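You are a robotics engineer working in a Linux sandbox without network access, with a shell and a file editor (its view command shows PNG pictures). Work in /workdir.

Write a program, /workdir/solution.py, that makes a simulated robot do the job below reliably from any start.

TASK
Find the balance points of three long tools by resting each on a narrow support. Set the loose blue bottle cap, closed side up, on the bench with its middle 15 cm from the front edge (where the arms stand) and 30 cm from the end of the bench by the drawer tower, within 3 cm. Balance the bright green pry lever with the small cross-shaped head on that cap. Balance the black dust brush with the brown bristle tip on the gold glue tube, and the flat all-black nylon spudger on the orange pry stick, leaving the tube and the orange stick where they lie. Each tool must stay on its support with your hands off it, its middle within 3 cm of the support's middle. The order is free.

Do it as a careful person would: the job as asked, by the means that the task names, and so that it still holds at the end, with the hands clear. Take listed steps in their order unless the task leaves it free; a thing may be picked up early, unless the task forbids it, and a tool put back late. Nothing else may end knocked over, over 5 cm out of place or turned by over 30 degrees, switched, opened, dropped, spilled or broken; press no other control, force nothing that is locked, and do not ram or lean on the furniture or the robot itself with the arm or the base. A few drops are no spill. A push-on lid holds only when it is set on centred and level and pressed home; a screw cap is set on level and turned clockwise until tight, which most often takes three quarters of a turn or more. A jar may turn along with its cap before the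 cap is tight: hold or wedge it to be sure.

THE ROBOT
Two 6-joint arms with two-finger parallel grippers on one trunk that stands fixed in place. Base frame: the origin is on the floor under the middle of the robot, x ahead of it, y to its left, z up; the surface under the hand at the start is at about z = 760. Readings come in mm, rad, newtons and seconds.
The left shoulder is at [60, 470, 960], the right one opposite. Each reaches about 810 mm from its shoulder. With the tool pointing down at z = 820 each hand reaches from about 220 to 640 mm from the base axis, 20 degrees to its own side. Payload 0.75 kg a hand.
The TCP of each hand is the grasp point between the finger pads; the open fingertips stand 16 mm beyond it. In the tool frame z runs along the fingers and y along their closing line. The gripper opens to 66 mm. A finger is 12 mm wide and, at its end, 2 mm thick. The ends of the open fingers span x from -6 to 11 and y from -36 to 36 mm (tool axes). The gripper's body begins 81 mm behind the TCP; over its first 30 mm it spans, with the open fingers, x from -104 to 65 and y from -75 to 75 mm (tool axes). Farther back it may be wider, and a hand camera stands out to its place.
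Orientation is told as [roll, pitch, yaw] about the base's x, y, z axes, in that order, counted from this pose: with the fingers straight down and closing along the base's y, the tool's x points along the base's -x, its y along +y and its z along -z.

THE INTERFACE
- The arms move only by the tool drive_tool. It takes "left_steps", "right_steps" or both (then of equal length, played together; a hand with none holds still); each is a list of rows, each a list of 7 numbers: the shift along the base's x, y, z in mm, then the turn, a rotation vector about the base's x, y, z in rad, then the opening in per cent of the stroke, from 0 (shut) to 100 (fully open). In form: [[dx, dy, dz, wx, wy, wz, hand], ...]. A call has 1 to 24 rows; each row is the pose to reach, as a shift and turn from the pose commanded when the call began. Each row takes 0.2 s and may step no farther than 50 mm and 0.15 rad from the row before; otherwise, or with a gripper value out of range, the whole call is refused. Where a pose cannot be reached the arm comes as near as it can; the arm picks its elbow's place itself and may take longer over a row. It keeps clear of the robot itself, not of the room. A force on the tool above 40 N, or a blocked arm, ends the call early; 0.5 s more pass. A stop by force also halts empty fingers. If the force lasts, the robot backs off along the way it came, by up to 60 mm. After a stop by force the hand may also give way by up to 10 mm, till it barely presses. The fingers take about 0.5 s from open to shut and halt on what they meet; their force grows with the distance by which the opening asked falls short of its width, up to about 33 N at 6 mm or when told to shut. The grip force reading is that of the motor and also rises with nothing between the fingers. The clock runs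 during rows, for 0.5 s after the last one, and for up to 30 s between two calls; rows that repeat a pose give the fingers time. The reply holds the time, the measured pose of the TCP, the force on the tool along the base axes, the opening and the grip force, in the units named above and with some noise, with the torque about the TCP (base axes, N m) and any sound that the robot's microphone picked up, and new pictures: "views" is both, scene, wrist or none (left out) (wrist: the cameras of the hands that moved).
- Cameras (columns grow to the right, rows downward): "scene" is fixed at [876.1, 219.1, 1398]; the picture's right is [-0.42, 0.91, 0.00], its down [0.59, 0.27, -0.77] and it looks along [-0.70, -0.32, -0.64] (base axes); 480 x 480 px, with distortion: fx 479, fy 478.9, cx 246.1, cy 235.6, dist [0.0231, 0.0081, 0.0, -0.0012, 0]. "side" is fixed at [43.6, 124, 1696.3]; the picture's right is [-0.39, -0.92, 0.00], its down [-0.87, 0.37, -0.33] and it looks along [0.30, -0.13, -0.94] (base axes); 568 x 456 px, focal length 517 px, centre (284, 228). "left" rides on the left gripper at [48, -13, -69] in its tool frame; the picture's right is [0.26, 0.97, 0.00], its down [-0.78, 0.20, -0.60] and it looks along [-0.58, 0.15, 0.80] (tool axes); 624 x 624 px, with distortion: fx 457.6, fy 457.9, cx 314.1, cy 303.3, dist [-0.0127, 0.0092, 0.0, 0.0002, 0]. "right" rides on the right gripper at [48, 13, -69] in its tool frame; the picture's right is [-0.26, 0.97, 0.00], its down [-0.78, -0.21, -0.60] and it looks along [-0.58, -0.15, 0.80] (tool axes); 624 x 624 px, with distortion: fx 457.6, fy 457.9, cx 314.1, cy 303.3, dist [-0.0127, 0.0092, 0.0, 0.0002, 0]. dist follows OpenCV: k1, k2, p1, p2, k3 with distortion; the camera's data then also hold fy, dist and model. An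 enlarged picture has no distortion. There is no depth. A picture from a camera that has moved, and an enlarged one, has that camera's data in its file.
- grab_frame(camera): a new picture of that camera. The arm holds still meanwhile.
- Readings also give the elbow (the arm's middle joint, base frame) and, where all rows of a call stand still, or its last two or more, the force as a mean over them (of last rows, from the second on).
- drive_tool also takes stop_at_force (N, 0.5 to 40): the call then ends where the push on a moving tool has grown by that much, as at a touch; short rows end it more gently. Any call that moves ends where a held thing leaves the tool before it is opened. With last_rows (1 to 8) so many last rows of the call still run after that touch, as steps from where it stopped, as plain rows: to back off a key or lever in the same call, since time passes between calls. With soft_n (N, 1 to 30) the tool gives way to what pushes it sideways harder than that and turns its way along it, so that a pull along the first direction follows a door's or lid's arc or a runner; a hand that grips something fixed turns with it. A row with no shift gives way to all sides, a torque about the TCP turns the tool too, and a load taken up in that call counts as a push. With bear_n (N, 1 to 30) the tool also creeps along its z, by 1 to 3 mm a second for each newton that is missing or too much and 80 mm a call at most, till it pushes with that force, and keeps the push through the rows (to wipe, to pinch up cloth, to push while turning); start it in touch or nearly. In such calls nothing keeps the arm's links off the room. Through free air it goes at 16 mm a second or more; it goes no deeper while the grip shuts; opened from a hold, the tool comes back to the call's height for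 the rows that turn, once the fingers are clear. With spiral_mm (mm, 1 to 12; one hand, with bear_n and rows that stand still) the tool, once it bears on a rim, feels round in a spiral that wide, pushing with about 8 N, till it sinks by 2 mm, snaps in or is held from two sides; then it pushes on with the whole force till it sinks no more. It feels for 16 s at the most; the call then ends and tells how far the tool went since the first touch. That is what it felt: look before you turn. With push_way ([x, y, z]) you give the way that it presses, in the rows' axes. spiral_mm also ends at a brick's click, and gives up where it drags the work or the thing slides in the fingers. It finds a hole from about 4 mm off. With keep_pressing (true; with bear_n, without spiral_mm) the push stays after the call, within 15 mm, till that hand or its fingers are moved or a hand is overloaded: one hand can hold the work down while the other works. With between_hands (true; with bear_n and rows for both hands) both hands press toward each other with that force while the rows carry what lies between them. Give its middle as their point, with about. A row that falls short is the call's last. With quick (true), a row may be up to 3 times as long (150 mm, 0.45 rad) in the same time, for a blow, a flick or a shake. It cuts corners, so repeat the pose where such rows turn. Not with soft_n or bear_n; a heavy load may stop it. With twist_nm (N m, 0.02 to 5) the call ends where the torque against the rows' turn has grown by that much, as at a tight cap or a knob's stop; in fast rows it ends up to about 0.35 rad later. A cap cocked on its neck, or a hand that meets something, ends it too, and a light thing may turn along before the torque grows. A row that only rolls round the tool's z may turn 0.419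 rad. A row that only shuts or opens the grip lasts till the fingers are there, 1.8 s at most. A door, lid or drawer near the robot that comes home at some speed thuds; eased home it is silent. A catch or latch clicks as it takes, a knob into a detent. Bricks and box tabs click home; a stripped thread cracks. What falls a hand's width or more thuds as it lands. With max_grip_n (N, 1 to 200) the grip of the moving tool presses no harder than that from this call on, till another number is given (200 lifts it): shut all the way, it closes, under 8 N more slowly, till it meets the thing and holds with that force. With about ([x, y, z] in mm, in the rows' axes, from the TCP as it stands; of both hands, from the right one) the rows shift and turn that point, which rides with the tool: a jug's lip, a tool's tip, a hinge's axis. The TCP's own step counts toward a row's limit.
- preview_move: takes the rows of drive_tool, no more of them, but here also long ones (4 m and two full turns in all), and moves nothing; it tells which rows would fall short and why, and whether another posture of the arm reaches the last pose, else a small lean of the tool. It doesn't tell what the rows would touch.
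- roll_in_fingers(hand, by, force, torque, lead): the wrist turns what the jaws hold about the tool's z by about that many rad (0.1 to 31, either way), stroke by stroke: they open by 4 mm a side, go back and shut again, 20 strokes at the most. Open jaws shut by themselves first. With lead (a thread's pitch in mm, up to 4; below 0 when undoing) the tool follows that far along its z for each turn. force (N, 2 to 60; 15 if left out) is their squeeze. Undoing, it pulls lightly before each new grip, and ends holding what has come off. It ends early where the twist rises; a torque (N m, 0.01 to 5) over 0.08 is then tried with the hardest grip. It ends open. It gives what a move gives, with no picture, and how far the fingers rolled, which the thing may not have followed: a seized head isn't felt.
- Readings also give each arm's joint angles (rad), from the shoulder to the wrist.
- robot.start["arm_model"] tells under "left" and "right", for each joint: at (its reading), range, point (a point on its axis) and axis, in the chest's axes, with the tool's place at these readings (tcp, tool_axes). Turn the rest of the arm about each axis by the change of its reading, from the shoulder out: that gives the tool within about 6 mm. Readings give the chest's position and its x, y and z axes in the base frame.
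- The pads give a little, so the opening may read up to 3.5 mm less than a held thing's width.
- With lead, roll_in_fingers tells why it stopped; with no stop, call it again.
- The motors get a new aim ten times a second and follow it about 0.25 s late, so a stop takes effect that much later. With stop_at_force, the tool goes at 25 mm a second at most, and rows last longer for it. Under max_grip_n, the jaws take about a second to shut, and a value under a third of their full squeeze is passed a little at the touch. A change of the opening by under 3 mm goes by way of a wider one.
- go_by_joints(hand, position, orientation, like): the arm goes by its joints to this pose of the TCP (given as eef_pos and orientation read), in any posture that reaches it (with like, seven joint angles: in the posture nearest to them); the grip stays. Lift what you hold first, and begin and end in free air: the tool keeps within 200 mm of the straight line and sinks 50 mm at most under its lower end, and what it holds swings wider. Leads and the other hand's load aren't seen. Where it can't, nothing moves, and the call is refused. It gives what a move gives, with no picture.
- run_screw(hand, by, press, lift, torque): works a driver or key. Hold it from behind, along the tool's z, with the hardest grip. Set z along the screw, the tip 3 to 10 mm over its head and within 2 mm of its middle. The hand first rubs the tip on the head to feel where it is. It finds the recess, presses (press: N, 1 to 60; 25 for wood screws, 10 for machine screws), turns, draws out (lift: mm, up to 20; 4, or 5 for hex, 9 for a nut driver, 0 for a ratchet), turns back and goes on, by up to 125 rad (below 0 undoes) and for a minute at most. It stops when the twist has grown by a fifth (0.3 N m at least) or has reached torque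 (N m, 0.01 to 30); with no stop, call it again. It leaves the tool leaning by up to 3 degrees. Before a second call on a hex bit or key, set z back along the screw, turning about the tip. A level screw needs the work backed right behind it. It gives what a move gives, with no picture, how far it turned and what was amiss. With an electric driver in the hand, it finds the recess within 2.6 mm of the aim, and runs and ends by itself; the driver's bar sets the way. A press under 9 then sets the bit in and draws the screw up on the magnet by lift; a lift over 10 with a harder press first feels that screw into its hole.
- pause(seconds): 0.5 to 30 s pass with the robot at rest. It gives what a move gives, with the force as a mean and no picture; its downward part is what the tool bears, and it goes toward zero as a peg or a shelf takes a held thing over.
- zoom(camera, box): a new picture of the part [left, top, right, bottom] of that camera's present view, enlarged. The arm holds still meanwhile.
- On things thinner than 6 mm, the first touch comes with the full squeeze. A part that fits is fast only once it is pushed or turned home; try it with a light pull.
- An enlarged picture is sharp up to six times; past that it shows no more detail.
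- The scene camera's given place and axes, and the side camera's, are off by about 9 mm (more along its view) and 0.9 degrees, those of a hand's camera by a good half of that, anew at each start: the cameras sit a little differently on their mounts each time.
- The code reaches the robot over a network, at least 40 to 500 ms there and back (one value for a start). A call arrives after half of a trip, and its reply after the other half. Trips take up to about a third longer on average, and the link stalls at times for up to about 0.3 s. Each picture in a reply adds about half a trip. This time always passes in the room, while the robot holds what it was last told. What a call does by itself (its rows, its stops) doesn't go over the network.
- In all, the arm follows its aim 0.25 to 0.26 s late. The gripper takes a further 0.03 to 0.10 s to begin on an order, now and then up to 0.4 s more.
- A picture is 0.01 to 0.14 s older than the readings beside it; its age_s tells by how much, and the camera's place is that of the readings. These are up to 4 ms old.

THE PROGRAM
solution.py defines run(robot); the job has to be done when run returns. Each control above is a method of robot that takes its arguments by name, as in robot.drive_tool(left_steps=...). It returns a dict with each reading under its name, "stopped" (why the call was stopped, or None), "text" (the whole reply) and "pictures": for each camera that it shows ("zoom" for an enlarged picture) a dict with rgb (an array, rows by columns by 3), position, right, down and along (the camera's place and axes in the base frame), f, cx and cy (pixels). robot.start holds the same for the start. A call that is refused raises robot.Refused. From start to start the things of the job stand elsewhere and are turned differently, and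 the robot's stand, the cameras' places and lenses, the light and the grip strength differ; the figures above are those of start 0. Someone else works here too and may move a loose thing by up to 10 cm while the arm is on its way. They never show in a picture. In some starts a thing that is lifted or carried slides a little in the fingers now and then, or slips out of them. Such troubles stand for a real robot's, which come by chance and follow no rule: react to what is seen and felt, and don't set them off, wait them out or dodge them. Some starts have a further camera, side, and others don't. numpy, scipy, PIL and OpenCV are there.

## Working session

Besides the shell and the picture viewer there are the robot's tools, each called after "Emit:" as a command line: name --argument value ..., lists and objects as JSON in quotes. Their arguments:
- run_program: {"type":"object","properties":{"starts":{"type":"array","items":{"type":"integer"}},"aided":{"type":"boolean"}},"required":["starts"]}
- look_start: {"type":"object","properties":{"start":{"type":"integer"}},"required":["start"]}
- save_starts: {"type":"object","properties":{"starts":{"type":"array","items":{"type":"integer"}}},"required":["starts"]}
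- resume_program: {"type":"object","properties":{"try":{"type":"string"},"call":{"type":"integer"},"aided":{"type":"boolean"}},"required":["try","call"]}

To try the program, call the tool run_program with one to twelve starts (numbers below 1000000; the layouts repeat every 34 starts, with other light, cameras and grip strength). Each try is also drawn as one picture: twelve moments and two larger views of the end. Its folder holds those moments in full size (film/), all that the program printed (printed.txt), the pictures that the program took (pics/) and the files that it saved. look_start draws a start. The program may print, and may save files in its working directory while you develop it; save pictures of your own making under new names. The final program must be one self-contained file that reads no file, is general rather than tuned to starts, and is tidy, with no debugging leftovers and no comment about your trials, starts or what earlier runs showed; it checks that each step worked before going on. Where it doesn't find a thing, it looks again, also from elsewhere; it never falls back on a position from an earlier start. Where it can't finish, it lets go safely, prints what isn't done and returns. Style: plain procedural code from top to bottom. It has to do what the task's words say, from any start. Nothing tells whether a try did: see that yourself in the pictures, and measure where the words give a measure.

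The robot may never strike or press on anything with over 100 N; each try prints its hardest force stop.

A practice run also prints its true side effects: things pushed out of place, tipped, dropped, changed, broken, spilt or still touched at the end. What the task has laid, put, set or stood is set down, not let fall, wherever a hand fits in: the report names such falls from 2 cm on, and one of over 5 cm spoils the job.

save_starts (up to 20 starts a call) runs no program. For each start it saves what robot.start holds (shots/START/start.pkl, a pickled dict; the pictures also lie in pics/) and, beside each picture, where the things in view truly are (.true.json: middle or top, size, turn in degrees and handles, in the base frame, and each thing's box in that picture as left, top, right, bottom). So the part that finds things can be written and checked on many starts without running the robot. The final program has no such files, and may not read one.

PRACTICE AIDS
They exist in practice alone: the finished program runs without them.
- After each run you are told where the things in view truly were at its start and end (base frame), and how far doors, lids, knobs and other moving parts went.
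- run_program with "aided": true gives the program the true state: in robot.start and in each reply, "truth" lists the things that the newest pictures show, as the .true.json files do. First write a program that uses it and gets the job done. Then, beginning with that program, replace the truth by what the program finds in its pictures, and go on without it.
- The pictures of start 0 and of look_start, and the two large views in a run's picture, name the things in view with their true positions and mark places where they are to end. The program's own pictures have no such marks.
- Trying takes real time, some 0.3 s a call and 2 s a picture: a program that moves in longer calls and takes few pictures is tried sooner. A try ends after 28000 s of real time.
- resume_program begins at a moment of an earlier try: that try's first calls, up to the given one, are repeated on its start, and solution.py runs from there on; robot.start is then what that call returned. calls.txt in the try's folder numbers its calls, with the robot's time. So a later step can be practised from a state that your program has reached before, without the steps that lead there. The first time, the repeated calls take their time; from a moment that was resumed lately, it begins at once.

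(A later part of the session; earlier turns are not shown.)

```bash
cd /workdir; ps aux | grep t45 | head; cat src/a_head.py src/b_arm.py
```

```text
agent     7107  0.0  0.0    664   316 ?        R    23:46   0:00 grep t45
"""Balance three long tools on narrow supports, guided by the two hand cameras.

The motor readings are too coarse for this job, so every hand picture is located on the bench by the
grain of the cloth.  All places below are in that bench map (mm, base axes, bench top at BENCH_Z).
"""
from itertools import product
from types import SimpleNamespace

import cv2
import numpy as np
from scipy.optimize import least_squares
from scipy.spatial.transform import Rotation

BENCH_Z = 760.0
SAFE_Z = BENCH_Z + 110.0                        # height of the fingertips for going about empty
STROKE = 66.0                                   # widest opening of the jaws
TIP = np.array([0.0, 0.0, 16.0])                # middle between the fingertips, tool frame
BODY = np.array([(-104, -25, -81), (-104, 25, -81), (0, -75, -81), (0, 75, -81), (65, -45, -65), (65, 45, -65)]) - TIP
DOWN = np.diag([-1.0, 1.0, -1.0])               # tool axes with the fingers straight down
UP = np.array([0.0, 0.0, 1.0])
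JOINTS = [0, 1, 3, 4, 5, 6]                     # the arm model's joints that really move
DEAD_BAND = np.array([3.0, 20.0, 5.0, 3.0, 4.0, 2.5]) / 1000     # first guess of their friction, rad
SAG_SPREAD = np.array([6.0, 14.0, 30.0, 15.0, 20.0, 7.0]) / 1000
POSTURE_WEIGHTS = np.array([0.5, 2.0, 1.0, 1.0, 1.0, 0.3]) / 8
MAP_CORNER = np.array([120.0, -760.0])
MAP_SIZE = np.array([600.0, 1400.0])
TONES = np.array([[0.5, 0.6, 0.5], [2, -2, 0], [0, -2, 2]], np.float32)    # hue counts more than shade
GRAIN_STEP = 0.5                                # mm a pixel in the map of the cloth's grain
SUPPORTS = {"lever": "cap", "brush": "tube", "spudger": "stick"}
JOBS = {"brush": "the dust brush on the glue tube", "spudger": "the spudger on the pry stick",
        "cap": "the bottle cap in its place", "lever": "the pry lever on the bottle cap"}
ATTEMPTS = 4                                    # at one thing, before turning to the next
HANDLING = dict(
    rating=0.18,                                # the least that a close match has to rate
    seats=(),                                   # (spot, normal, yaw, hand's place or None, cost) for a tool on it
    balance=0.0,                                # first guess of its balance point, mm from its middle
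    nudge=0.0,                                  # by how much to change that guess when it tips
    tolerance=(3.0, 3.0, 3.0),                  # how closely it has to be over its place, along, across and up
    opening=19.0,                               # of the jaws, to reach for it
    squeeze=12.0,                               # the grip for it, N
    press=0.3,                                  # how far past the touch it is lowered
    release=(13.0,))                            # the steps by which the jaws let it go
SURVEY = {                                      # fingertips, yaw and pitch for the pictures from high up
    "left": [(300, 400, 975, 0, 0.45), (300, 290, 975, 0, 0.45), (300, 180, 975, 0, 0.45), (295, 80, 965, 0, 0.4),
             (320, 50, 955, -0.5, 0.3)],
    "right": [(300, -480, 975, 0, 0.45), (300, -370, 975, 0, 0.45), (300, -260, 975, 0, 0.45),
              (300, -150, 975, 0, 0.45), (320, -60, 955, 0.5, 0.3)]}


# ---------------------------------------------------------------- small geometry

def turn(vector):
    return cv2.Rodrigues(np.asarray(vector, float))[0]


def turn_vector(matrix):
    return Rotation.from_matrix(matrix).as_rotvec()


def unit(vector):
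    return np.asarray(vector, float) / np.linalg.norm(vector)


def softened(misses):
    """Residuals whose squares grow only slowly beyond one, so that stray points count for little."""
    return np.sign(misses) * np.sqrt(np.log1p(misses ** 2))


def heading(angle):
    return np.array([np.cos(angle), np.sin(angle), 0.0])


def hand_axes(yaw, pitch=0.0, roll=0.0):
    """Tool axes for a hand that faces yaw; a negative pitch points the fingers ahead."""
    return turn([0, 0, yaw]) @ turn([roll, 0, 0]) @ turn([0, pitch, 0]) @ DOWN


def hand_angles(rot):
    """The yaw, pitch and roll that hand_axes turns into these tool axes."""
    return Rotation.from_matrix(rot @ DOWN).as_euler("ZXY")[[0, 2, 1]]

# ---------------------------------------------------------------- arms

def make_arm(robot, side):
    start = robot.start
    model = start["arm_model"][side]
    chest, origin = np.array(start["chest axes"]).T, np.array(start["chest position"])
    axes = np.array(model["axis"])[JOINTS] @ chest.T
    arm = SimpleNamespace(
        robot=robot, side=side, sign=1 if side == "left" else -1,
        zero=np.array(model["at"])[JOINTS], limits=np.array(model["range"])[JOINTS],
        points=np.array(model["point"])[JOINTS] @ chest.T + origin,
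        axes=axes / np.linalg.norm(axes, axis=1)[:, None],
        tcp=chest @ model["tcp"] + origin,
        tool=turn(turn_vector(chest @ np.array(model["tool_axes"]).T)),
        stops=np.zeros((0, 4, 6)),
        shift=np.zeros(3), twist=np.eye(3), grip=100.0, mount=None, held=None, bend=22.0)
    arm.q = arm.located_at = arm.zero
    read_arm(arm, start)
    arm.command = (arm.pos, arm.rot)
    return arm


def forward(arm, q):
    """TCP, tool axes and Jacobian at the joint angles q."""
    rot, pos, axes, points = np.eye(3), np.zeros(3), [], []
    for axis, point, angle in zip(arm.axes, arm.points, q - arm.zero):
        axes.append(rot @ axis)
        points.append(rot @ point + pos)
        step = turn(axis * angle)
        pos, rot = pos + rot @ (point - step @ point), rot @ step
    pos = pos + rot @ arm.tcp
    return pos, rot @ arm.tool, np.vstack([np.cross(axes, pos - points).T, np.transpose(axes)])


def inverse(arm, pos, rot, q):
    """Joint angles near q for that pose of the TCP, or None where there are none."""
    for _ in range(40):
        at, axes, jacobian = forward(arm, q)
        step = np.linalg.lstsq(jacobian, np.r_[pos - at, turn_vector(rot @ axes.T)], rcond=None)[0]
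        size = np.abs(step).max()
        q = q + step * min(1.0, 0.4 / max(size, 1e-9))
        if size < 1e-6:
            return q
    return None


def read_arm(arm, reply):
    arm.pos = np.array(reply[arm.side + "_eef_pos"], float)
    arm.rot = Rotation.from_euler("xyz", reply[arm.side + "_orientation"]).as_matrix() @ DOWN
    arm.width = reply[arm.side + "_grip_width"]
    arm.force = np.array(reply[arm.side + "_wrist_force"], float)
    read = np.array(reply[arm.side + "_joint angles"], float)[JOINTS]
    exact = inverse(arm, arm.pos, arm.rot, read)
    arm.q = read if exact is None else exact


def fingertips(arm):
    """Where the fingertips are in the bench map, and the tool's axes there."""
    return arm.pos + arm.rot @ TIP + arm.shift, arm.twist @ arm.rot


def joints_for(arm, tip, rot, q):
    rot = arm.twist.T @ rot
    return inverse(arm, tip - arm.shift - rot @ TIP, rot, q)


def strain(arm, tip, rot):
    """How awkward that pose is for the arm: zero at ease, infinite beyond its reach.

    With the elbow nearly straight, the joints' friction alone reads as a force that stops the arm.
    """
    shoulder, elbow, wrist = arm.points[[1, 2, 4]]
    to_wrist = tip - arm.shift + arm.twist.T @ rot @ (arm.tool.T @ (wrist - arm.tcp) - TIP)
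    reach = np.linalg.norm(elbow - shoulder) + np.linalg.norm(wrist - elbow) - arm.bend
    spare = reach - np.linalg.norm(to_wrist - shoulder)
    if spare < 0 or to_wrist[0] < 150 or abs(hand_angles(rot)[0]) > 1.8:
        return np.inf
    return (max(0.0, 38 - spare) / 45) ** 2 + (max(0.0, 230 - to_wrist[0]) / 150) ** 2


def play(arm, poses, **options):
    """Send poses of the TCP as rows of drive_tool; returns the last reply."""
    for first in range(0, len(poses), 24):
        pos, rot = arm.command
        rows = [[*map(float, p - pos), *map(float, turn_vector(r @ rot.T)), float(arm.grip)]
                for p, r in poses[first:first + 24]]
        reply = arm.robot.drive_tool(**{arm.side + "_steps": rows}, **options)
        read_arm(arm, reply)
        arm.command = poses[first:first + 24][-1]
        if reply["stopped"]:
            arm.command = forward(arm, arm.q + lags(arm, arm.q[None], np.zeros((1, 6)))[0])[:2]
            arm.stops = arm.stops[:0]
            if "force" in reply["stopped"] and arm.q[2] < 1.0:
                arm.bend += 10.0
            break
    return reply


def kinship(stops, other_stops):
    """For each joint, how much the lag at one stop (angles, ways of approach) tells about that at another."""
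    apart = stops[:, None, 0] - other_stops[:, 0]
    near = np.exp(-apart ** 2 @ POSTURE_WEIGHTS)[..., None]
    ways = stops[:, None, 1] * other_stops[:, 1]
    return np.moveaxis(near * (SAG_SPREAD ** 2 + ways * (DEAD_BAND / 3) ** 2) + 0.002 ** 2 * np.exp(-np.abs(apart) / 0.05), 2, 0)


def lags(arm, angles, ways):
    """How far the joints will rest short of their aims, judged by the arm's earlier stops."""
    _, known_ways, known_lags, noise = arm.stops.transpose(1, 2, 0)
    weights = np.linalg.solve(kinship(arm.stops, arm.stops) + noise[:, None] ** 2 * np.eye(len(arm.stops)),
                              (known_lags - DEAD_BAND[:, None] * known_ways)[..., None])
    return DEAD_BAND * ways + (kinship(np.stack([angles, ways], axis=1), arm.stops) @ weights)[..., 0].T


def move(arm, tip, rot, pace=30.0, learn=True, **options):
    """Take the fingertips in a straight line to a pose of the bench map, by pace mm a row.

    The aims lead each joint by its sag and friction, and end with the friction half relieved.
    """
    tip0, rot0 = fingertips(arm)
    angles = hand_angles(rot0)
    swing = hand_angles(rot) - angles
    count = int(max(1, np.ceil(np.linalg.norm(tip - tip0) / pace), np.ceil(np.linalg.norm(swing) / 0.09)))
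    path = [arm.q]
    for part in np.arange(1, count + 1) / count:
        path.append(joints_for(arm, tip0 + part * (tip - tip0), hand_axes(*(angles + part * swing)), path[-1]))
        if path[-1] is None:
            raise RuntimeError("the %s arm can't reach %s" % (arm.side, np.round(tip)))
    steps = np.diff(path, axis=0)
    ways = np.clip(steps * count / 0.0015, -1, 1)
    places = np.array(path + [path[-1]] * 3)
    aims = places + lags(arm, places, np.array([ways[0], *ways, ways[-1], ways[-1], ways[-1] / 2]))
    reply = play(arm, [forward(arm, q)[:2] for q in aims], **options)
    if reply["stopped"]:
        raise RuntimeError("the %s arm was stopped: %s" % (arm.side, reply["stopped"]))
    TRACE("move", arm, path, aims[:-1], aims[-1], learn)
    if learn:
        unsure = (np.abs(ways[-1]) < 1) | ((ways[0] != ways[-1]) & (np.abs(steps[-1]) < 0.006))
        noise = 0.002 + 0.015 * np.abs(steps[-1]) + DEAD_BAND * unsure
        arm.stops = np.r_[arm.stops[-149:], [[arm.q, ways[-1], aims[-2] - arm.q, noise]]]
    return reply


def set_grip(arm, opening, **options):
    """Open the jaws to so many mm; 0 shuts them."""
    arm.grip = 100.0 * min(float(opening) / STROKE, 1.0)
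    play(arm, [arm.command] * 2, **options)
```

```bash
cd /workdir; cat src/c_cam.py
```

```text
# ---------------------------------------------------------------- hand cameras

def make_view(arm, reply):
    """An undistorted hand picture with the tool pose that was read beside it."""
    picture = reply["pictures"][arm.side]
    lens = np.array([[picture["f"], 0, picture["cx"]], [0, picture.get("fy", picture["f"]), picture["cy"]],
                     [0, 0, 1.0]])
    rgb = cv2.undistort(np.asarray(picture["rgb"], np.uint8), lens, np.array(picture.get("dist", [0.0] * 5), float))
    axes = turn(turn_vector(np.array([picture["right"], picture["down"], picture["along"]]).T))
    if arm.mount is None:
        arm.mount = (arm.rot.T @ (picture["position"] - arm.pos), arm.rot.T @ axes)
    return SimpleNamespace(arm=arm, lens=lens, rgb=rgb, log=np.log(rgb.astype(np.float32) + 12), width=arm.width,
                           read_tip=arm.pos + arm.rot @ TIP, read_rot=arm.rot, free=None)


def set_pose(view, shift, twist):
    """Place the camera, given how far the fingertips truly are from their reading."""
    offset, axes = view.arm.mount
    view.shift, view.twist = shift, twist
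    tool = twist @ view.read_rot
    view.pos, view.rot = view.read_tip + shift + tool @ (offset - TIP), tool @ axes


def pixels(lens, pos, rot, points):
    rays = (points - pos) @ rot @ lens.T
    return rays[..., :2] / np.maximum(rays[..., 2:], 1.0)


def project(view, points):
    return pixels(view.lens, view.pos, view.rot, np.asarray(points, float))


def on_bench(view, image_points, z=BENCH_Z):
    rays = np.c_[image_points, np.ones(len(image_points))] @ np.linalg.inv(view.lens).T @ view.rot.T
    return view.pos + rays * (z - view.pos[2]) / np.minimum(rays[:, 2:], -0.05)


def sample(image, image_points):
    points = np.asarray(image_points, np.float32)
    flat = points.reshape(-1, points.shape[-2], 2)
    values = cv2.remap(image, flat, None, cv2.INTER_LINEAR)
    return values.reshape(points.shape[:-1] + image.shape[2:])


def from_above(view, image, corner, step, shape, z=BENCH_Z):
    """The image as seen from straight above: rows run along x, columns along y."""
    plane = np.array([[0, step, corner[0]], [step, 0, corner[1]], [0, 0, z]]) - np.outer(view.pos, [0, 0, 1])
    return cv2.warpPerspective(image, view.lens @ view.rot.T @ plane, (int(shape[1]), int(shape[0])),
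                               flags=cv2.INTER_LINEAR | cv2.WARP_INVERSE_MAP)


def finger_edges(width, side, length):
    """The edges of one finger in the tool frame: tip, outer near, inner far, inner near, outer far."""
    near, far = np.array([4.95, side * width / 2, 16.0]), np.array([-4.95, side * width / 2, 16.0])
    outer = np.array([0.0, side * 1.93, 0.0])
    return np.array([(near, far)] + [(start, start + length * np.array([dx, side * dy, -1.0])) for start, dx, dy in (
        (near + outer, 0.198, 0.448), (far, -0.359, 0.101), (near, 0.198, 0.101), (far + outer, -0.359, 0.448))])


def mask_fingers(view):
    """Mark the pixels that aren't hidden by the fingers."""
    free = np.ones(view.rgb.shape[:2], np.uint8)
    for side in (-1, 1):
        corners = pixels(view.lens, *view.arm.mount, finger_edges(view.width, side, 60.0).reshape(-1, 3))
        cv2.fillConvexPoly(free, cv2.convexHull(np.clip(corners, -5000, 5000).astype(np.int32)), 0)
    if view.width < 30:
        free[int(corners[0, 1]) + 70:] = 0
    view.free = cv2.erode(free, np.ones((9, 9), np.uint8), borderType=cv2.BORDER_CONSTANT, borderValue=0)


def find_mount(arm, views):
    """Find where the camera sits on the hand from the outline of the open fingers."""
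    lens, (offset, axes) = views[0].lens, arm.mount
    bright = np.max([cv2.GaussianBlur(view.log.max(axis=2), (0, 0), 0.8) for view in views], axis=0)
    parts = np.linspace(0.1, 0.9, 14)[:, None]
    edges = [(edge, side) for side in (-1, 1) for edge in finger_edges(views[0].width, side, 17.0)[:3]]
    points = np.concatenate([a + parts * (b - a) for (a, b), _ in edges])
    normals = []
    for (a, b), side in edges:
        ends = pixels(lens, offset, axes, np.array([a, b, finger_edges(views[0].width, side, 17.0).mean((0, 1))]))
        normal = unit((ends[1] - ends[0])[::-1] * [1, -1])
        normals += [normal * np.sign(normal @ (ends[0] - ends[2]))] * len(parts)
    normals = np.array(normals)

    grid = np.mgrid[-17:17:1.2, -17:17:1.2, -32:32:2.0].reshape(3, -1).T @ axes.T
    places = pixels(lens, offset + grid[:, None], axes, points)
    soft = cv2.GaussianBlur(bright, (0, 0), 2.5)
    rise = np.clip(sample(soft, places + 4 * normals) - sample(soft, places - 4 * normals), -0.6, 0.6)
    fit = np.r_[offset + grid[rise.mean(axis=1).argmax()], 0.0, 0.0, 0.0]

    for reach in (8.0, 3.0):
        steps = np.arange(-reach, reach + 0.1, 0.25)
        lines = pixels(lens, fit[:3], turn(fit[3:]) @ axes, points)[:, None] + steps[:, None] * normals[:, None]
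        rise = sample(bright, lines + normals[:, None]) - sample(bright, lines - normals[:, None])
        seen = lines[np.arange(len(lines)), rise.argmax(axis=1)]

        def misses(x):
            off = ((pixels(lens, x[:3], turn(x[3:]) @ axes, points) - seen) * normals).sum(axis=1)
            return np.r_[off, x[3:] / 0.01]

        fit = least_squares(misses, fit, loss="cauchy").x
    arm.mount = (fit[:3], turn(fit[3:]) @ axes)
    return np.mean(np.abs(misses(fit)[:-3]) < 1.5) > 0.7


# ---------------------------------------------------------------- the bench map

def footprint(view, step, flattest):
    """First pixel and shape of the part of the map that the view shows from no flatter an angle than that."""
    rows, columns = view.rgb.shape[:2]
    rim = on_bench(view, np.array([(u, v) for u in (0, columns) for v in (0, rows / 2, rows)], float))[:, :2]
    reach = 0.95 * np.tan(np.arccos(flattest)) * (view.pos[2] - BENCH_Z)
    low = np.maximum(np.maximum(rim.min(axis=0), view.pos[:2] - reach), MAP_CORNER)
    high = np.minimum(np.minimum(rim.max(axis=0), view.pos[:2] + reach), MAP_CORNER + MAP_SIZE)
    first = np.ceil((low - MAP_CORNER) / step).astype(int)
    return first, np.maximum(((high - MAP_CORNER) / step).astype(int) - first, 1)


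def steepness(view, corner, step, shape, z=BENCH_Z):
    """Cosine of the angle at which the view meets the bench; zero where it doesn't see it."""
    height = view.pos[2] - z
    x, y = (np.arange(n, dtype=np.float32) * step + corner[i] - view.pos[i] for i, n in enumerate(shape))
    ahead = x[:, None] * view.rot[0, 2] + y * view.rot[1, 2] > height * view.rot[2, 2]
    free = from_above(view, view.free * 255, corner, step, shape, z) > 250
    return (height / np.sqrt(x[:, None] ** 2 + y ** 2 + height ** 2) * (free & ahead)).astype(np.float32)


def grain(view, boxes=()):
    """The fine pattern of the cloth in this view, from above, with its weight and place in the map.

    What is hidden by the boxes, each given by its corners, is left out.
    """
    height = view.pos[2] - BENCH_Z
    flattest = np.clip(np.sqrt(max(height, 0) / 450), 0.35, 0.62)
    first, shape = footprint(view, GRAIN_STEP, flattest)
    corner = MAP_CORNER + first * GRAIN_STEP
    blur = np.clip(0.45 * GRAIN_STEP * view.lens[0, 0] / height, 0.3, 1.0)
    flat = from_above(view, cv2.GaussianBlur(view.log.mean(axis=2), (0, 0), blur), corner, GRAIN_STEP, shape)
    cosine = steepness(view, corner, GRAIN_STEP, shape)
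    seen = (cosine > flattest).astype(np.float32)
    for box in boxes:
        shadow = view.pos + (box - view.pos) * height / np.maximum(view.pos[2] - box[:, 2:], 10.0)
        cv2.fillConvexPoly(seen, cv2.convexHull(((shadow[:, :2] - corner)[:, ::-1] / GRAIN_STEP).astype(np.int32)), 0)

    def smooth(image, sigma):
        return cv2.GaussianBlur(image * seen, (0, 0), sigma) / (cv2.GaussianBlur(seen, (0, 0), sigma) + 1e-6)

    pattern = smooth(flat, 1.2) - smooth(flat, 3.6)
    pattern *= seen / (np.sqrt(smooth(pattern ** 2, 4.0)) + 1e-3)
    return SimpleNamespace(pattern=pattern, weight=seen * cosine ** 4, first=first)


def match_grain(one, other, search, half):
    """Pairs of map places at which patches of one show up in other, search mm off at most."""
    reach = int(search / GRAIN_STEP)
    stride = int(max(half * 0.7, np.sqrt((one.weight > 0).sum() / 350)))
    whole = cv2.erode((one.weight > 0).astype(np.uint8), np.ones((2 * half - 5,) * 2, np.uint8))
    wide = half + reach
    pairs = []
    for row in range(half, one.pattern.shape[0] - half, stride):
        for column in range(half, one.pattern.shape[1] - half, stride):
            i, j = one.first - other.first + (row, column)
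            inside = wide <= i < other.pattern.shape[0] - wide and wide <= j < other.pattern.shape[1] - wide
            if not (inside and whole[row, column] and other.weight[i, j] > 0):
                continue
            score = cv2.matchTemplate(other.pattern[i - wide:i + wide + 1, j - wide:j + wide + 1],
                                      one.pattern[row - half:row + half + 1, column - half:column + half + 1],
                                      cv2.TM_CCORR_NORMED)
            _, best, _, (v, u) = cv2.minMaxLoc(score)
            if best > 0.35 and 0 < u < 2 * reach and 0 < v < 2 * reach:
                below, above = score[[u - 1, u], [v, v - 1]], score[[u + 1, u], [v, v + 1]]
                peak = (u, v) + 0.5 * (above - below) / (2 * best - above - below + 1e-6) - reach
                pairs.append([one.first + (row, column), one.first + (row, column) + peak])
    pairs = MAP_CORNER + GRAIN_STEP * np.reshape(pairs, (-1, 2, 2))
    if len(pairs) < 8:
        return np.zeros((0, 2, 3))
    if len(pairs) < 60:
        _, agree = cv2.estimateAffine2D(pairs[:, 0].copy(), pairs[:, 1].copy(), ransacReprojThreshold=0.6)
    else:
        _, agree = cv2.findHomography(pairs[:, 0], pairs[:, 1], cv2.RANSAC, 0.6)
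    pairs = pairs[agree.ravel() > 0] if agree is not None else pairs[:0]
    return np.concatenate([pairs, np.full((len(pairs), 2, 1), BENCH_Z)], axis=2)


def add_grain(bench, piece):
    part = tuple(slice(first, first + size) for first, size in zip(piece.first, piece.pattern.shape))
    old = np.minimum(bench.weight[part], 2.0)
    bench.bare[part] |= cv2.blur(piece.pattern * bench.pattern[part], (25, 25)) > 0.3
    bench.weight[part] = old + piece.weight
    bench.pattern[part] = (bench.pattern[part] * old + piece.pattern * piece.weight) / (bench.weight[part] + 1e-6)


def map_bench(views):
    """Adjust the survey's camera poses to each other and join their grain into one map."""
    def place(x):
        for view, error in zip(views, x[:-1].reshape(-1, 6)):
            set_pose(view, error[:3] + x[-1] * UP, turn(error[3:] / 100))

    def misses(x):
        place(x)
        gaps = np.concatenate([(project(b, on_bench(a, in_a)) - in_b).ravel() for a, b, in_a, in_b in links])
        return np.r_[softened(gaps / 0.5), x / 6.0]

    fit = np.zeros(6 * len(views) + 1)
    for search in (40.0, 8.0, 3.0):
        place(fit)
        pieces, links = [grain(view) for view in views], []
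        for i, j in zip(*np.triu_indices(len(views), 1)):
            pairs = match_grain(pieces[i], pieces[j], search, 18)
            if len(pairs) >= 12:
                links.append((views[i], views[j], project(views[i], pairs[:, 0]), project(views[j], pairs[:, 1])))
        fit = least_squares(misses, fit, max_nfev=25).x
    place(fit)
    shape = (MAP_SIZE / GRAIN_STEP).astype(int)
    bench = SimpleNamespace(pattern=np.zeros(shape, np.float32), weight=np.zeros(shape, np.float32),
                            bare=np.zeros(shape, bool), first=np.zeros(2, int))
    for view in views:
        if any(view is link[0] or view is link[1] for link in links):
            add_grain(bench, grain(view))
            view.arm.shift, view.arm.twist = view.shift, view.twist
    return bench


def locate(bench, view, boxes):
    """Find the view's true pose on the map and correct its arm's readings by it."""
    arm = view.arm
    set_pose(view, arm.shift, arm.twist)
    height = view.pos[2] - BENCH_Z
    drift = np.array([2, 2, 1.5, 0.5, 0.5, 0.7]) * (1 + 8 * min(np.abs(arm.q - arm.located_at).max(), 0.6))
    fit, rounds = np.zeros(6), 0

    def misses(x):
        set_pose(view, arm.shift + x[:3], turn(x[3:] / 100) @ arm.twist)
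        return np.r_[softened((on_bench(view, seen) - pairs[:, 1])[:, :2].ravel() / 0.3), x / drift]

    for search in (4.0 + height / 18, 25.0, 2.5):
        if search == 25.0 and rounds:
            continue
        pairs = match_grain(grain(view, boxes), bench, search, 16 if height > 170 else 12)
        if len(pairs) >= 12:
            seen = project(view, pairs[:, 0])
            fit = least_squares(misses, fit).x
            misses(fit)
            rounds += 1
    if rounds < 2:
        set_pose(view, arm.shift, arm.twist)
        return False
    arm.shift, arm.twist, arm.located_at = view.shift, view.twist, arm.q
    if height > 160 and arm.held is None:
        add_grain(bench, grain(view, boxes))
    return True


def map_values(image, points):
    """What an image of the whole map holds at these places."""
    step = MAP_SIZE[0] / image.shape[0]
    index = np.clip((points[..., :2] - MAP_CORNER) / step, 0, np.array(image.shape[:2]) - 1).round().astype(int)
    return image[index[..., 0], index[..., 1]]
```

```bash
cd /workdir; cat src/d_things.py
```

```text
# ---------------------------------------------------------------- the things

def make_thing(name, shape, parts, section="box", bands=(), **handling):
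    """A thing's model along its own axis.

    shape: (place, half width, bottom, top) from end to end, as it lies.  parts: (from, to, half width,
    colour, weight), the stripes to know it by.  section: "box", "round", or "top" where only the top face
    shows clearly.  bands: places where its colour changes.  handling: what differs from HANDLING.
    """
    shape = np.array(shape, float)
    rest = shape[:, 3].max() / 2
    rim = np.r_[shape, shape[::-1] * [1, -1, 1, 1], shape[:1]]
    edges = [(a, b, section == "top") for a, b in zip(rim, rim[1:])]
    for place in bands:
        cut = np.array([np.interp(place, shape[:, 0], column) for column in shape.T])
        edges.append((cut * [1, 0.5, 1, 1], cut * [1, -0.5, 1, 1], True))
    outline = []
    for a, b, on_top in edges:
        count = int(np.ceil(np.linalg.norm((b - a)[:2]) / (1.0 if a[0] == b[0] else 3.0) - 1e-6))
        for part in (np.arange(count) + 0.5) / max(count, 1):
            s, t, bottom, top = a + part * (b - a)
            radius = min((top - bottom) / 2, abs(t)) if section == "round" and a[0] != b[0] else 0.0
            outline.append([s, t, *unit([a[1] - b[1], b[0] - a[0]]), (top if on_top else bottom) - rest, top - rest,
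                            radius])
    white = np.array([any(start < point[0] < end and colour == "white" and weight > 0
                          for start, end, _, colour, weight in parts) for point in outline])
    return SimpleNamespace(name=name, shape=shape, parts=parts, section=section, outline=np.array(outline), white=white,
                           half=shape[-1, 0], wide=shape[:, 1].max(), rest=rest, middle=None, axis=None,
                           failed=[], votes=0, done=False, **{**HANDLING, **handling})


def make_things():
    circle = np.linspace(np.pi, 0, 17)
    things = [
        make_thing("lever",
                   [(-49, 0.3, 1, 4), (-44, 3.5, 1, 4), (-41, 9.5, 1, 4), (-35.5, 8, 1, 4), (-34, 3.3, 1, 4),
                    (-33, 3.3, 0, 5), (49, 3.4, 0, 5)],
                   [(-32, 48, 3.4, "green", 0.7), (-42, -34, 8.5, "green", 0.3), (52, 64, 3.4, "green", -0.3)],
                   balance=-4.0, nudge=4.0),
        make_thing("cap", [(16 * np.cos(angle), 16 * np.sin(angle), 0, 16) for angle in circle],
                   [(-10, 10, 15, "blue", 1.0), (-34, -22, 15, "blue", -0.5), (22, 34, 15, "blue", -0.5)],
                   seats=[((0, 0, 16), UP, yaw, None, 0.0) for yaw in np.arange(12) * np.pi / 12],
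                   rating=0.1, opening=54.0),
        make_thing("stick",
                   [(-40, 3.5, 0, 3), (-38, 4.2, 0, 3), (-20, 5.4, 0, 3), (20, 5.4, 0, 3), (38, 4.2, 0, 3),
                    (40, 3.5, 0, 3)],
                   [(-38, 38, 5, "orange", 1.0), (-54, -42, 5, "orange", -0.3), (42, 54, 5, "orange", -0.3)],
                   seats=[((along, 0, 3), UP, np.pi / 2 + skew, None, abs(skew) + skew ** 2 + abs(along) / 30)
                          for along in (-16, -8, 0, 8, 16) for skew in np.arange(-15, 15) * np.pi / 30],
                   rating=0.15),
        make_thing("tube",
                   [(-49, 13.5, 0.5, 2), (-41.5, 13.4, 0, 2.7), (-33, 13, 0, 5), (-16, 11.9, 0, 11), (-2, 10.9, 0, 14.7),
                    (9, 10.2, 0, 16.4), (23.5, 9.3, 0, 18), (27.7, 6.1, 3, 15), (35.5, 5.9, 3, 15), (37.5, 4.9, 4, 14),
                    (49, 4.4, 4.5, 13.3)],
                   [(-41, -34, 13, "navy", 0.25), (-31, 16, 11.5, "brown", 0.4), (29, 47, 5, "white", 0.35),
                    (54, 66, 5, "white", -0.2)],
                   section="round", bands=(-41.5, -33, 17, 22.5, 27.8), rating=0.075,
                   seats=[((-17, 2.8 * side, 9.6), (-0.29, 0.15 * side, 1), 1.09 * side, -23.0, 0.0)
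                          for side in (-1, 1)]),
        make_thing("brush",
                   [(-87.5, 1.2, 2.4, 4.8), (-75, 2.3, 1.3, 5.9), (-40, 3.1, 0.5, 6.7), (5, 3.6, 0, 7.2),
                    (48.5, 2.9, 0.7, 6.5), (74.5, 2.1, 1.5, 5.7), (87.5, 2.7, 0.9, 6.3)],
                   [(-72, 46, 3.2, "black", 0.4), (51, 73, 2.4, "white", 0.35), (77, 86, 2.4, "brown", 0.25)],
                   section="round", bands=(48.5, 74.5), balance=2.0, nudge=1.0, tolerance=(1.2, 2, 2), squeeze=6.0,
                   press=0.7, release=(1.3, 4.6, 7.9, 13.0)),
        make_thing("spudger", [(-73, 0.4, 0, 4), (-53, 3.1, 0, 4), (20, 3.2, 0, 4), (73, 3.7, 0, 4)],
                   [(-56, 72, 3.4, "grey", 0.9), (-68, -56, 2.0, "grey", 0.1), (-88, -76, 3.4, "grey", -0.2),
                    (76, 88, 3.4, "grey", -0.2)],
                   section="top", balance=5.0, nudge=2.0, tolerance=(1.2, 4, 2))]
    return {thing.name: thing for thing in things}


def frame_of(axis):
    """A thing's axes as columns: along it, to its left and up.  Takes one axis or many."""
    left = np.cross(UP, axis)
    left /= np.linalg.norm(left, axis=-1, keepdims=True)
    return np.stack([axis, left, np.cross(axis, left)], axis=-1)


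def half_width(thing, along):
    return np.interp(along, thing.shape[:, 0], thing.shape[:, 1])


def spine(thing, middle, axis, count=2):
    return middle + np.outer(np.linspace(-thing.half, thing.half, count), axis)


def box_of(thing):
    corners = np.array(list(product((-1, 1), repeat=3))) * [thing.half, thing.wide, thing.rest]
    return thing.middle + corners @ frame_of(thing.axis).T


def gaps(points, thing):
    """Roughly how far the points are from the thing."""
    along, across, up = ((points - thing.middle) @ frame_of(thing.axis)).T
    top = np.interp(along, thing.shape[:, 0], thing.shape[:, 3]) - thing.rest
    return np.max([np.abs(along) - thing.half, np.abs(across) - half_width(thing, along), up - top], axis=0)


# ---------------------------------------------------------------- finding things by their stripes

def ramp(value, zero, one):
    return np.clip((value - zero) / (one - zero), 0, 1)


def likeness(colour, inside, beside, contrast):
    """How well a stripe shows that colour and stands out from what lies on both sides of it."""
    red, light, blue = inside[..., 0] - inside[..., 1], inside[..., 1], inside[..., 2] - inside[..., 1]
    above = [light - side[..., 1] for side in beside]
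    neutral = ramp(np.abs(red - blue), 0.35, 0.18) * ramp(np.abs(red + blue), 0.35, 0.2)
    if colour == "green":
        shows = ramp(-np.maximum(red, blue), 0.25, 0.5)
    elif colour == "blue":
        shows = ramp(blue - red, 0.25, 0.5) * ramp(light, 4.2, 4.7)
    elif colour == "navy":
        shows = ramp(blue - red, 0.0, 0.25) * ramp(light, 5.1, 4.8)
    elif colour == "orange":
        shows = ramp(red, 0.12, 0.25) * ramp(red, 1.0, 0.8) * ramp(red + blue, -0.1, 0.05) * ramp(light, 4.2, 4.6)
    elif colour == "brown":
        shows = ramp(red - blue, 0.15, 0.45) * ramp(red, 0.0, 0.1)
    elif colour == "white":
        shows = neutral * ramp(np.minimum(*above), 0.05, 0.3)
    elif colour == "black":
        shows = neutral * ramp(np.maximum(*above), 0.9, 0.4) * ramp(light, 4.9, 4.5)
    else:
        shows = neutral * ramp(light, 5.45, 5.25)
    return shows * np.tanh(contrast / (0.25 if colour in ("grey", "black") else 0.6))


def top_picture(views, corner, shape, z, known):
    """The views joined into one picture from above, a pixel to the millimetre.

    A fourth channel tells where it has data; the known things are left out of that.
    """
    picture, best = np.zeros((*shape, 3), np.float32), np.zeros(shape, np.float32)
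    for view in sorted(views, key=lambda view: view.pos[1]):
        flat = from_above(view, cv2.GaussianBlur(view.log, (0, 0), 0.6), corner, 1.0, shape, z)
        cosine = steepness(view, corner, 1.0, shape, z)
        shared = (cosine > 0.7) & (best > 0.7)
        if shared.any():
            flat += np.median((picture - flat)[shared].mean(axis=1))
        better = cosine > np.maximum(best, 0.45)
        picture[better], best[better] = flat[better], cosine[better]
    for thing in known:
        ends = on_bench(views[0], project(views[0], spine(thing, thing.middle, thing.axis)), z)
        cv2.line(best, *(tuple(int(round(v)) for v in (end[:2] - corner)[::-1]) for end in ends), 0, 3)
    return np.dstack([picture, (best > 0).astype(np.float32)])


def search(thing, picture, corner, z):
    """The best matches of the thing's stripes in a picture from above, as (score, middle, axis)."""
    def difference(one, other):
        return np.sqrt(cv2.transform(cv2.transform(one - other, TONES) ** 2, np.ones((1, 3))))

    size = np.array(picture.shape[:2])
    found = []
    count = int(np.clip(thing.half * 0.9, 12, 80))
    for angle in np.arange(count) * np.pi / count:
        along, across = heading(angle)[:2], heading(angle + np.pi / 2)[:2]
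        rows, columns = int(np.abs(along) @ size / 4) + 1, int(np.abs(across) @ size)
        first = corner + (size - 1) / 2 - (4 * rows - 1) / 2 * along - (columns - 1) / 2 * across
        turned = cv2.warpAffine(picture, np.c_[across, along, first - corner][::-1].copy(), (columns, 4 * rows),
                                flags=cv2.INTER_LINEAR | cv2.WARP_INVERSE_MAP)
        turned = cv2.resize(turned, (columns, rows), interpolation=cv2.INTER_AREA)
        colours, known = turned[..., :3].copy(), turned[..., 3] > 0.99
        scores, stripes = np.zeros((2, rows, columns), np.float32), {}
        for start, end, width, colour, weight in thing.parts:
            if (width, colour) not in stripes:
                core, gap = int(0.65 * width), int(round(1.15 * width + 1.2))
                beside = [np.roll(colours, side * gap, axis=1) for side in (-1, 1)]
                contrast = np.minimum(difference(beside[0], np.roll(colours, -core, axis=1)),
                                      difference(beside[1], np.roll(colours, core, axis=1)))
                stripe = likeness(colour, cv2.blur(colours, (2 * core + 1, 1)), beside, contrast)
                stripe *= known & np.roll(known, gap, axis=1) & np.roll(known, -gap, axis=1)
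                stripes[width, colour] = cv2.blur(cv2.dilate(stripe, np.ones((1, 3))), (3, 1))
            mean = cv2.blur(stripes[width, colour], (1, 2 * int((end - start) / 8) + 1), borderType=cv2.BORDER_CONSTANT)
            shift = int(round((start + end) / 8))
            scores += weight * np.array([np.roll(mean, -shift, axis=0), np.roll(mean, shift, axis=0)])
        for _ in range(6):
            back, row, column = np.unravel_index(scores.argmax(), scores.shape)
            found.append((scores[back, row, column], np.r_[first + (4 * row + 1.5) * along + column * across, z],
                          heading(angle + back * np.pi)))
            scores[:, max(row - 8, 0):row + 9, max(column - 12, 0):column + 13] = -1
    matches = []
    for match in sorted(found, key=lambda match: -match[0]):
        apart = [np.abs((match[1] - middle) @ frame_of(axis))[:2] > (thing.half + 10, thing.wide + 9)
                 for _, middle, axis in matches]
        if match[0] > 0.25 and all(offsets.any() for offsets in apart):
            matches.append(match)
    return matches[:12]


# ---------------------------------------------------------------- measuring things by their outline

def silhouette(thing, middle, axis, view):
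    """The points that make the thing's outline in this view, and their outward normals, in its own axes."""
    s, t, normal_s, normal_t, bottom, top, radius = thing.outline.T
    normals = np.c_[normal_s, normal_t, 0 * s]
    rays = np.c_[s, t, (bottom + top) / 2] - (view.pos - middle) @ frame_of(axis)
    outward = np.cross(rays, np.cross(UP, normals))
    outward *= (np.sign((outward * normals).sum(axis=1)) / np.linalg.norm(outward, axis=1))[:, None]
    heights = np.where(outward[:, 2] > 0, top - radius, bottom + radius)
    return np.c_[s, t, heights] + radius[:, None] * (outward - normals), outward


def outline_marks(thing, middles, axes, views, blur):
    """For many like poses at once, how clearly each point of the outline lies on an edge (nan if hidden)."""
    frames, central, marks = frame_of(axes), len(axes) // 2, []
    for view in views:
        points, outward = silhouette(thing, middles[central], axes[central], view)
        places = project(view, middles[:, None] + points @ frames.transpose(0, 2, 1))
        steps = project(view, middles[central] + (points + blur * outward) @ frames[central].T) - places[central]
        image = cv2.GaussianBlur(view.log, (0, 0), max(0.6, 0.5 * np.median(np.linalg.norm(steps, axis=1))))
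        change = (sample(image, places + steps) - sample(image, places - steps)) @ TONES.T
        lighter = thing.white | (thing.section == "top") & (outward[:, 2] < -0.1)
        change[..., 0] = np.where(lighter, np.minimum(change[..., 0], 0), change[..., 0])
        rise = np.linalg.norm(change, axis=2)
        hidden = sample(view.free, places) == 0
        weights = (1 + thing.white) / np.mean(1 + thing.white)
        marks.append(np.where(hidden.mean(axis=0) > 0.5, np.nan, ~hidden * weights * rise / (rise + 0.3)))
    return np.concatenate(marks, axis=1)


def clearness(thing, middle, axis, views):
    """How much better the outline lies on edges than it would a little to either side."""
    sideways = np.outer([-2.5, 0, 2.5], frame_of(axis)[:, 1])
    marks = outline_marks(thing, middle + sideways, np.array([axis] * 3), views, 0.5)
    if np.isfinite(marks[1]).sum() < 8:
        return 0.0
    return np.nanmean(marks[1] - np.minimum(marks[0], marks[2]))


def fit_outline(thing, middle, axis, views, across, along):
    """Shift the model's ends sideways, and all of it lengthwise, by so many mm at most onto the edges."""
    def best_of(middles, axes, blur):
        axes = axes / np.linalg.norm(axes, axis=1)[:, None]
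        best = np.nansum(outline_marks(thing, middles, axes, views, blur), axis=1).argmax()
        return middles[best], axes[best]

    for step, blur in ((0.6, 0.7), (0.4, 0.5), (0.12, 0.45)):
        left = frame_of(axis)[:, 1]
        shifts = step * np.arange(-int(across / step), int(across / step) + 1)
        back, front = (grid.reshape(-1, 1) for grid in np.meshgrid(shifts, shifts))
        middle, axis = best_of(middle + (back + front) / 2 * left, axis + (front - back) / (2 * thing.half) * left, blur)
        shifts = step * np.arange(-int(along / step), int(along / step) + 1)[:, None]
        middle, axis = best_of(middle + shifts * axis, axis + 0 * shifts, blur)
        across, along = min(across, 3 * step), min(along, 5 * step)
    return middle, axis


def fit_in_space(thing, middle, axis, views):
    """A long thing's place, height and slope from two views on either side of it."""
    middle, axis = fit_outline(thing, middle, axis, views[:1], 4, 8)
    ends = spine(thing, middle, axis)
    other = spine(thing, *fit_outline(thing, middle, axis, views[1:], 12, 6))
    normal = np.cross(other[0] - views[1].pos, other[1] - views[1].pos)
    rays = ends - views[0].pos
    ends = views[0].pos + rays * ((views[1].pos - views[0].pos) @ normal / (rays @ normal))[:, None]
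    return fit_outline(thing, ends.mean(axis=0), unit(ends[1] - ends[0]), views, 0.5, 6)
```

```bash
cd /workdir; cat src/e_look.py
```

```text
# ---------------------------------------------------------------- looking

def others(work, thing):
    return [other for other in work.things.values() if other is not thing and other.middle is not None]


def strangers(work, thing):
    """The other things, but for the one that it rests on or carries in the end."""
    return [other for other in others(work, thing) if not {(thing.name, other.name), (other.name, thing.name)} & SUPPORTS.items()]


def follow_load(arm):
    """Keep the held thing's place in step with the hand."""
    if arm.held:
        (tip, rot), (point, axes), thing = fingertips(arm), arm.held.hold, arm.held.thing
        thing.axis = rot @ axes[:, 0]
        thing.middle = tip + rot @ point - thing.balance * thing.axis


def see(work, arm, tip, rot, **options):
    """Move, take a hand picture and locate it."""
    view = make_view(arm, move(arm, tip, rot, views="wrist", **options))
    mask_fingers(view)
    follow_load(arm)
    view.located = locate(work.bench, view, [box_of(thing) for thing in others(work, None)])
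    follow_load(arm)
    TRACE("see", work, arm, view, tip, rot)
    return view


def above(arm, tip, rot, z):
    """The place at that height over tip, drawn in as far as the arm's reach asks for."""
    inward = np.r_[unit([330.0, 300.0 * arm.sign] - tip[:2]), 0.0]
    places = [np.r_[tip[:2], z] + back * inward for back in range(0, 150, 10)]
    return min(places, key=lambda place: strain(arm, place, rot) + np.linalg.norm(place - places[0]) / 80)


def rise(arm, z=SAFE_Z):
    tip, rot = fingertips(arm)
    if tip[2] < z - 15:
        move(arm, above(arm, tip, rot, z), rot)


def park(arm):
    spot = np.array([280.0, 400.0 * arm.sign, 970.0])
    if np.linalg.norm(fingertips(arm)[0] - spot) > 40:
        rise(arm)
        move(arm, spot, hand_axes(0.0), pace=40.0)


def call_on(work, arm):
    """Get the other arm out of the way and this one up to a safe height."""
    for other in work.arms:
        if other is not arm:
            park(other)
    rise(arm)


def survey(work, shift=0.0):
    """Pictures of the whole working area from high up."""
    views = []
    for arm in work.arms:
        rise(arm, 985.0)
    for arm in work.arms:
        call_on(work, arm)
        arm.grip = 100.0
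        for x, y, z, yaw, pitch in SURVEY[arm.side]:
            tip, rot = np.array([x + shift, y, z]), hand_axes(yaw, pitch)
            views.append(see(work, arm, tip, rot) if work.bench else make_view(arm, move(arm, tip, rot, views="wrist")))
    TRACE("survey", work, views)
    return views


def find_edge(bench, picture, angles, offsets, span):
    """The line at which the bare cloth ends in a step of colour: its inward normal and its offset."""
    soft, best = cv2.GaussianBlur(picture, (0, 0), 3.0), (0.15, None, None)
    for angle in angles:
        inward, along = heading(angle), heading(angle + np.pi / 2)
        lines = offsets[:, None, None] * inward + np.linspace(*span, 50)[:, None] * along
        inner, outer = (map_values(soft, lines + side * inward) for side in (4, -4))
        step = np.linalg.norm((inner - outer)[..., :3] @ TONES.T, axis=2) * (inner[..., 3] + outer[..., 3] > 1.98)
        inner, outer = (map_values(bench.bare, lines + side * inward).mean(axis=1) for side in (25, -25))
        score = np.tanh(step / 0.5).mean(axis=1) * ramp(inner, 0.1, 0.5) * (1 - outer)
        if score.max() > best[0]:
            best = (score.max(), angle, offsets[score.argmax()])
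    return best[1:]


def measure_bench(work, views):
    """Find the bench's edges, and from them the place for the cap."""
    picture = top_picture(views, MAP_CORNER, MAP_SIZE.astype(int), BENCH_Z, [])
    angle, front = find_edge(work.bench, picture, np.radians(np.arange(-10, 10.1, 0.5)), np.arange(140.0, 380), (-330, 300))
    if angle is None:
        return False
    _, end = find_edge(work.bench, picture, [angle + np.pi / 2], np.arange(-720.0, -150), (-front - 130, -front - 15))
    if end is None:
        return False
    work.inward = heading(angle)
    work.goal = (front + 150) * heading(angle) + (end + 300) * heading(angle + np.pi / 2) + BENCH_Z * UP
    TRACE("bench", work, front, end, angle)
    return True


def matches_on_cloth(work, thing, views, corner, shape, z):
    """The best matches of the thing that have bare cloth on both sides."""
    kept = []
    for score, middle, axis in search(thing, top_picture(views, corner, shape, z, strangers(work, thing)), corner, z):
        beside = np.outer(thing.wide + np.arange(10, 40, 5), frame_of(axis)[:, 1])[:, None]
        bare = min(map_values(work.bench.bare, spine(thing, middle, axis, 15) + side * beside).mean() for side in (-1, 1))
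        kept.append((score * ramp(bare, 0.0, 0.45), middle, axis))
    kept.sort(key=lambda match: -match[0])
    return [match for match in kept[:3] if match[0] > max(0.35, 0.75 * kept[0][0])]


def is_possible(work, thing, middle, axis):
    """Whether the thing could lie there: on or just above the bench, and not in the place of another."""
    line = spine(thing, middle, axis, 20)
    return (line[:, 2].min() > BENCH_Z + thing.rest - 4 and middle[2] < BENCH_Z + thing.rest + 25
            and all(np.mean(gaps(line * [1, 1, 0], other) < 6) < 0.6 for other in strangers(work, thing)))


def find_roughly(work, thing, views):
    """Find the thing anywhere in the survey's pictures."""
    best = (0.04, None, None)
    for score, middle, axis in matches_on_cloth(work, thing, views, np.array([150.0, -600.0]), (500, 1100),
                                                BENCH_Z + thing.rest):
        near = sorted(views, key=lambda view: np.linalg.norm(view.pos - middle))[:3]
        poses = [(fit_outline(thing, middle, axis, [view], 5, 8), view) for view in near]
        clear, pose = max(((clearness(thing, *pose, [view]), pose) for pose, view in poses), key=lambda pair: pair[0])
        if score ** 2 * clear > best[0] and is_possible(work, thing, *pose):
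            best = (score ** 2 * clear, *pose)
    thing.middle, thing.axis = best[1:]
    TRACE("rough", work, thing, best[0])


def map_obstacles(work, views):
    """Find how far every place is from bulky things (room) and from all that would prop a tool up (leeway).

    A bulky thing hides the cloth's grain; a cord on the cloth shows as a long, thin, light line.
    """
    def distances(mask):
        return cv2.distanceTransform((~mask).astype(np.uint8), cv2.DIST_L2, 5)

    shape = MAP_SIZE.astype(int)
    places = np.c_[MAP_CORNER + np.indices(shape).reshape(2, -1).T, np.zeros(shape.prod())]
    foreign = (places - work.goal) @ work.inward > -90
    for thing in others(work, None):
        foreign &= gaps(places, thing) > 4 + thing.rest
    foreign = foreign.reshape(shape)
    covered = foreign & (cv2.blur(work.bench.bare[::2, ::2].astype(np.float32), (15, 15)) < 0.5)
    work.room = distances(distances(~covered) > 17) - 17
    light = top_picture(views, MAP_CORNER, shape, BENCH_Z + 4, [])[..., :3].mean(axis=2)
    disc = cv2.getStructuringElement(cv2.MORPH_ELLIPSE, (11, 11))
    lines = foreign & (cv2.morphologyEx(light, cv2.MORPH_TOPHAT, disc) > 0.35)
    _, labels, boxes, _ = cv2.connectedComponentsWithStats(lines.astype(np.uint8))
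    work.leeway = np.minimum(work.room - 8, distances(lines & (np.hypot(*boxes.T[2:4])[labels] > 45)))


def viewpoints(work, thing):
    """An arm, its tool axes and two places from which its camera sees all of the thing from either side."""
    left = frame_of(thing.axis)[:, 1]
    points = spine(thing, thing.middle, thing.axis * (1 + 12 / thing.half), 9)
    points = np.r_[points + (thing.wide + 6) * left, points - (thing.wide + 6) * left]
    facing = np.arctan(thing.axis[1] / (thing.axis[0] or 1e-9))
    best = (np.inf,)
    for arm, yaw, pitch, roll in product(work.arms, (0.0, facing / 2, facing), (0.2, 0.0, -0.2, -0.4), (-0.3, 0.0, 0.3)):
        rot = hand_axes(yaw, pitch, roll)
        offset, axes = arm.mount
        change = 0.0 if np.linalg.norm(fingertips(arm)[0] - thing.middle) < 250 else 0.2
        for height, back, aside in product((200, 240), (0, 40, 80, 120, 170), (-25, 0, 25)):
            centre = np.r_[thing.middle[:2], BENCH_Z + height] - back * heading(yaw) + aside * heading(yaw + np.pi / 2)
            cost = change + (back / 200) ** 2 + (height - 200) / 200 + (pitch ** 2 + roll ** 2) + 0.1 * yaw ** 2
            tips = []
            for camera in (centre + 42 * left, centre - 42 * left):
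                tips.append(camera - rot @ (offset - TIP))
                if cost < best[0]:
                    cost += 4 * np.mean(sample(arm.free, pixels(arm.lens, camera, rot @ axes, points)) == 0)
                    cost += strain(arm, tips[-1], rot) + ramp(tips[-1][2] + (BODY @ rot[2])[:4].min(), 950, 935) * 3
            if cost < best[0]:
                best = (cost, arm, rot, tips)
    if best[0] == np.inf:
        thing.middle = None
        raise RuntimeError("the %s is out of reach" % thing.name)
    return best[1:]


def measure(work, thing, views):
    """Measure the thing in two close pictures.  False if it isn't about where it was."""
    best = (thing.rating, None, None)
    corner, shape = thing.middle[:2] - thing.half - 110, (int(2 * thing.half) + 220,) * 2
    z = min(thing.middle[2], BENCH_Z + 16.0)
    for pair in (views, views[::-1]):
        matches = matches_on_cloth(work, thing, pair[:1], corner, shape, z)
        for score, middle, axis in matches + [(0.4, thing.middle, thing.axis)] * (pair is views):
            for way in (1, -1) if thing.section == "top" else (1,):
                if thing.name in SUPPORTS:
                    pose = fit_in_space(thing, middle, way * axis, pair)
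                else:
                    pose = fit_outline(thing, middle, axis, pair, 6, 10)
                rating = score * clearness(thing, *pose, views)
                if rating > best[0] and is_possible(work, thing, *pose):
                    best = (rating, *pose)
    TRACE("close", work, thing, best, views)
    if best[1] is None or not all(view.located for view in views):
        return False
    moved = np.linalg.norm((best[1] - thing.middle)[:2]) > 20
    thing.middle, thing.axis = best[1:]
    line = spine(thing, thing.middle, thing.axis, 30)
    if thing.name in SUPPORTS and all(gaps(line * [1, 1, 0], other).min() > 0 for other in others(work, thing)):
        if line[:, 2].max() < BENCH_Z + thing.rest + 5:
            thing.middle, thing.axis = fit_outline(thing, np.r_[thing.middle[:2], BENCH_Z + thing.rest],
                                                   unit(thing.axis * [1, 1, 0]), views, 2, 3)
    return not moved


def look_at(work, thing):
    """Measure the thing from close by, hunting for it where it has gone; returns the pictures."""
    for attempt in range(6):
        if thing.middle is None or attempt in (2, 4):
            find_roughly(work, thing, survey(work, 6.0 * attempt))
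        if thing.middle is not None:
            arm, rot, tips = viewpoints(work, thing)
            call_on(work, arm)
            arm.grip = 100.0
            tips.sort(key=lambda tip: np.linalg.norm(tip - fingertips(arm)[0]))
            views = [see(work, arm, tip, rot) for tip in tips]
            if measure(work, thing, views):
                return views
    thing.middle = None
    raise RuntimeError("the %s wasn't found" % thing.name)
```

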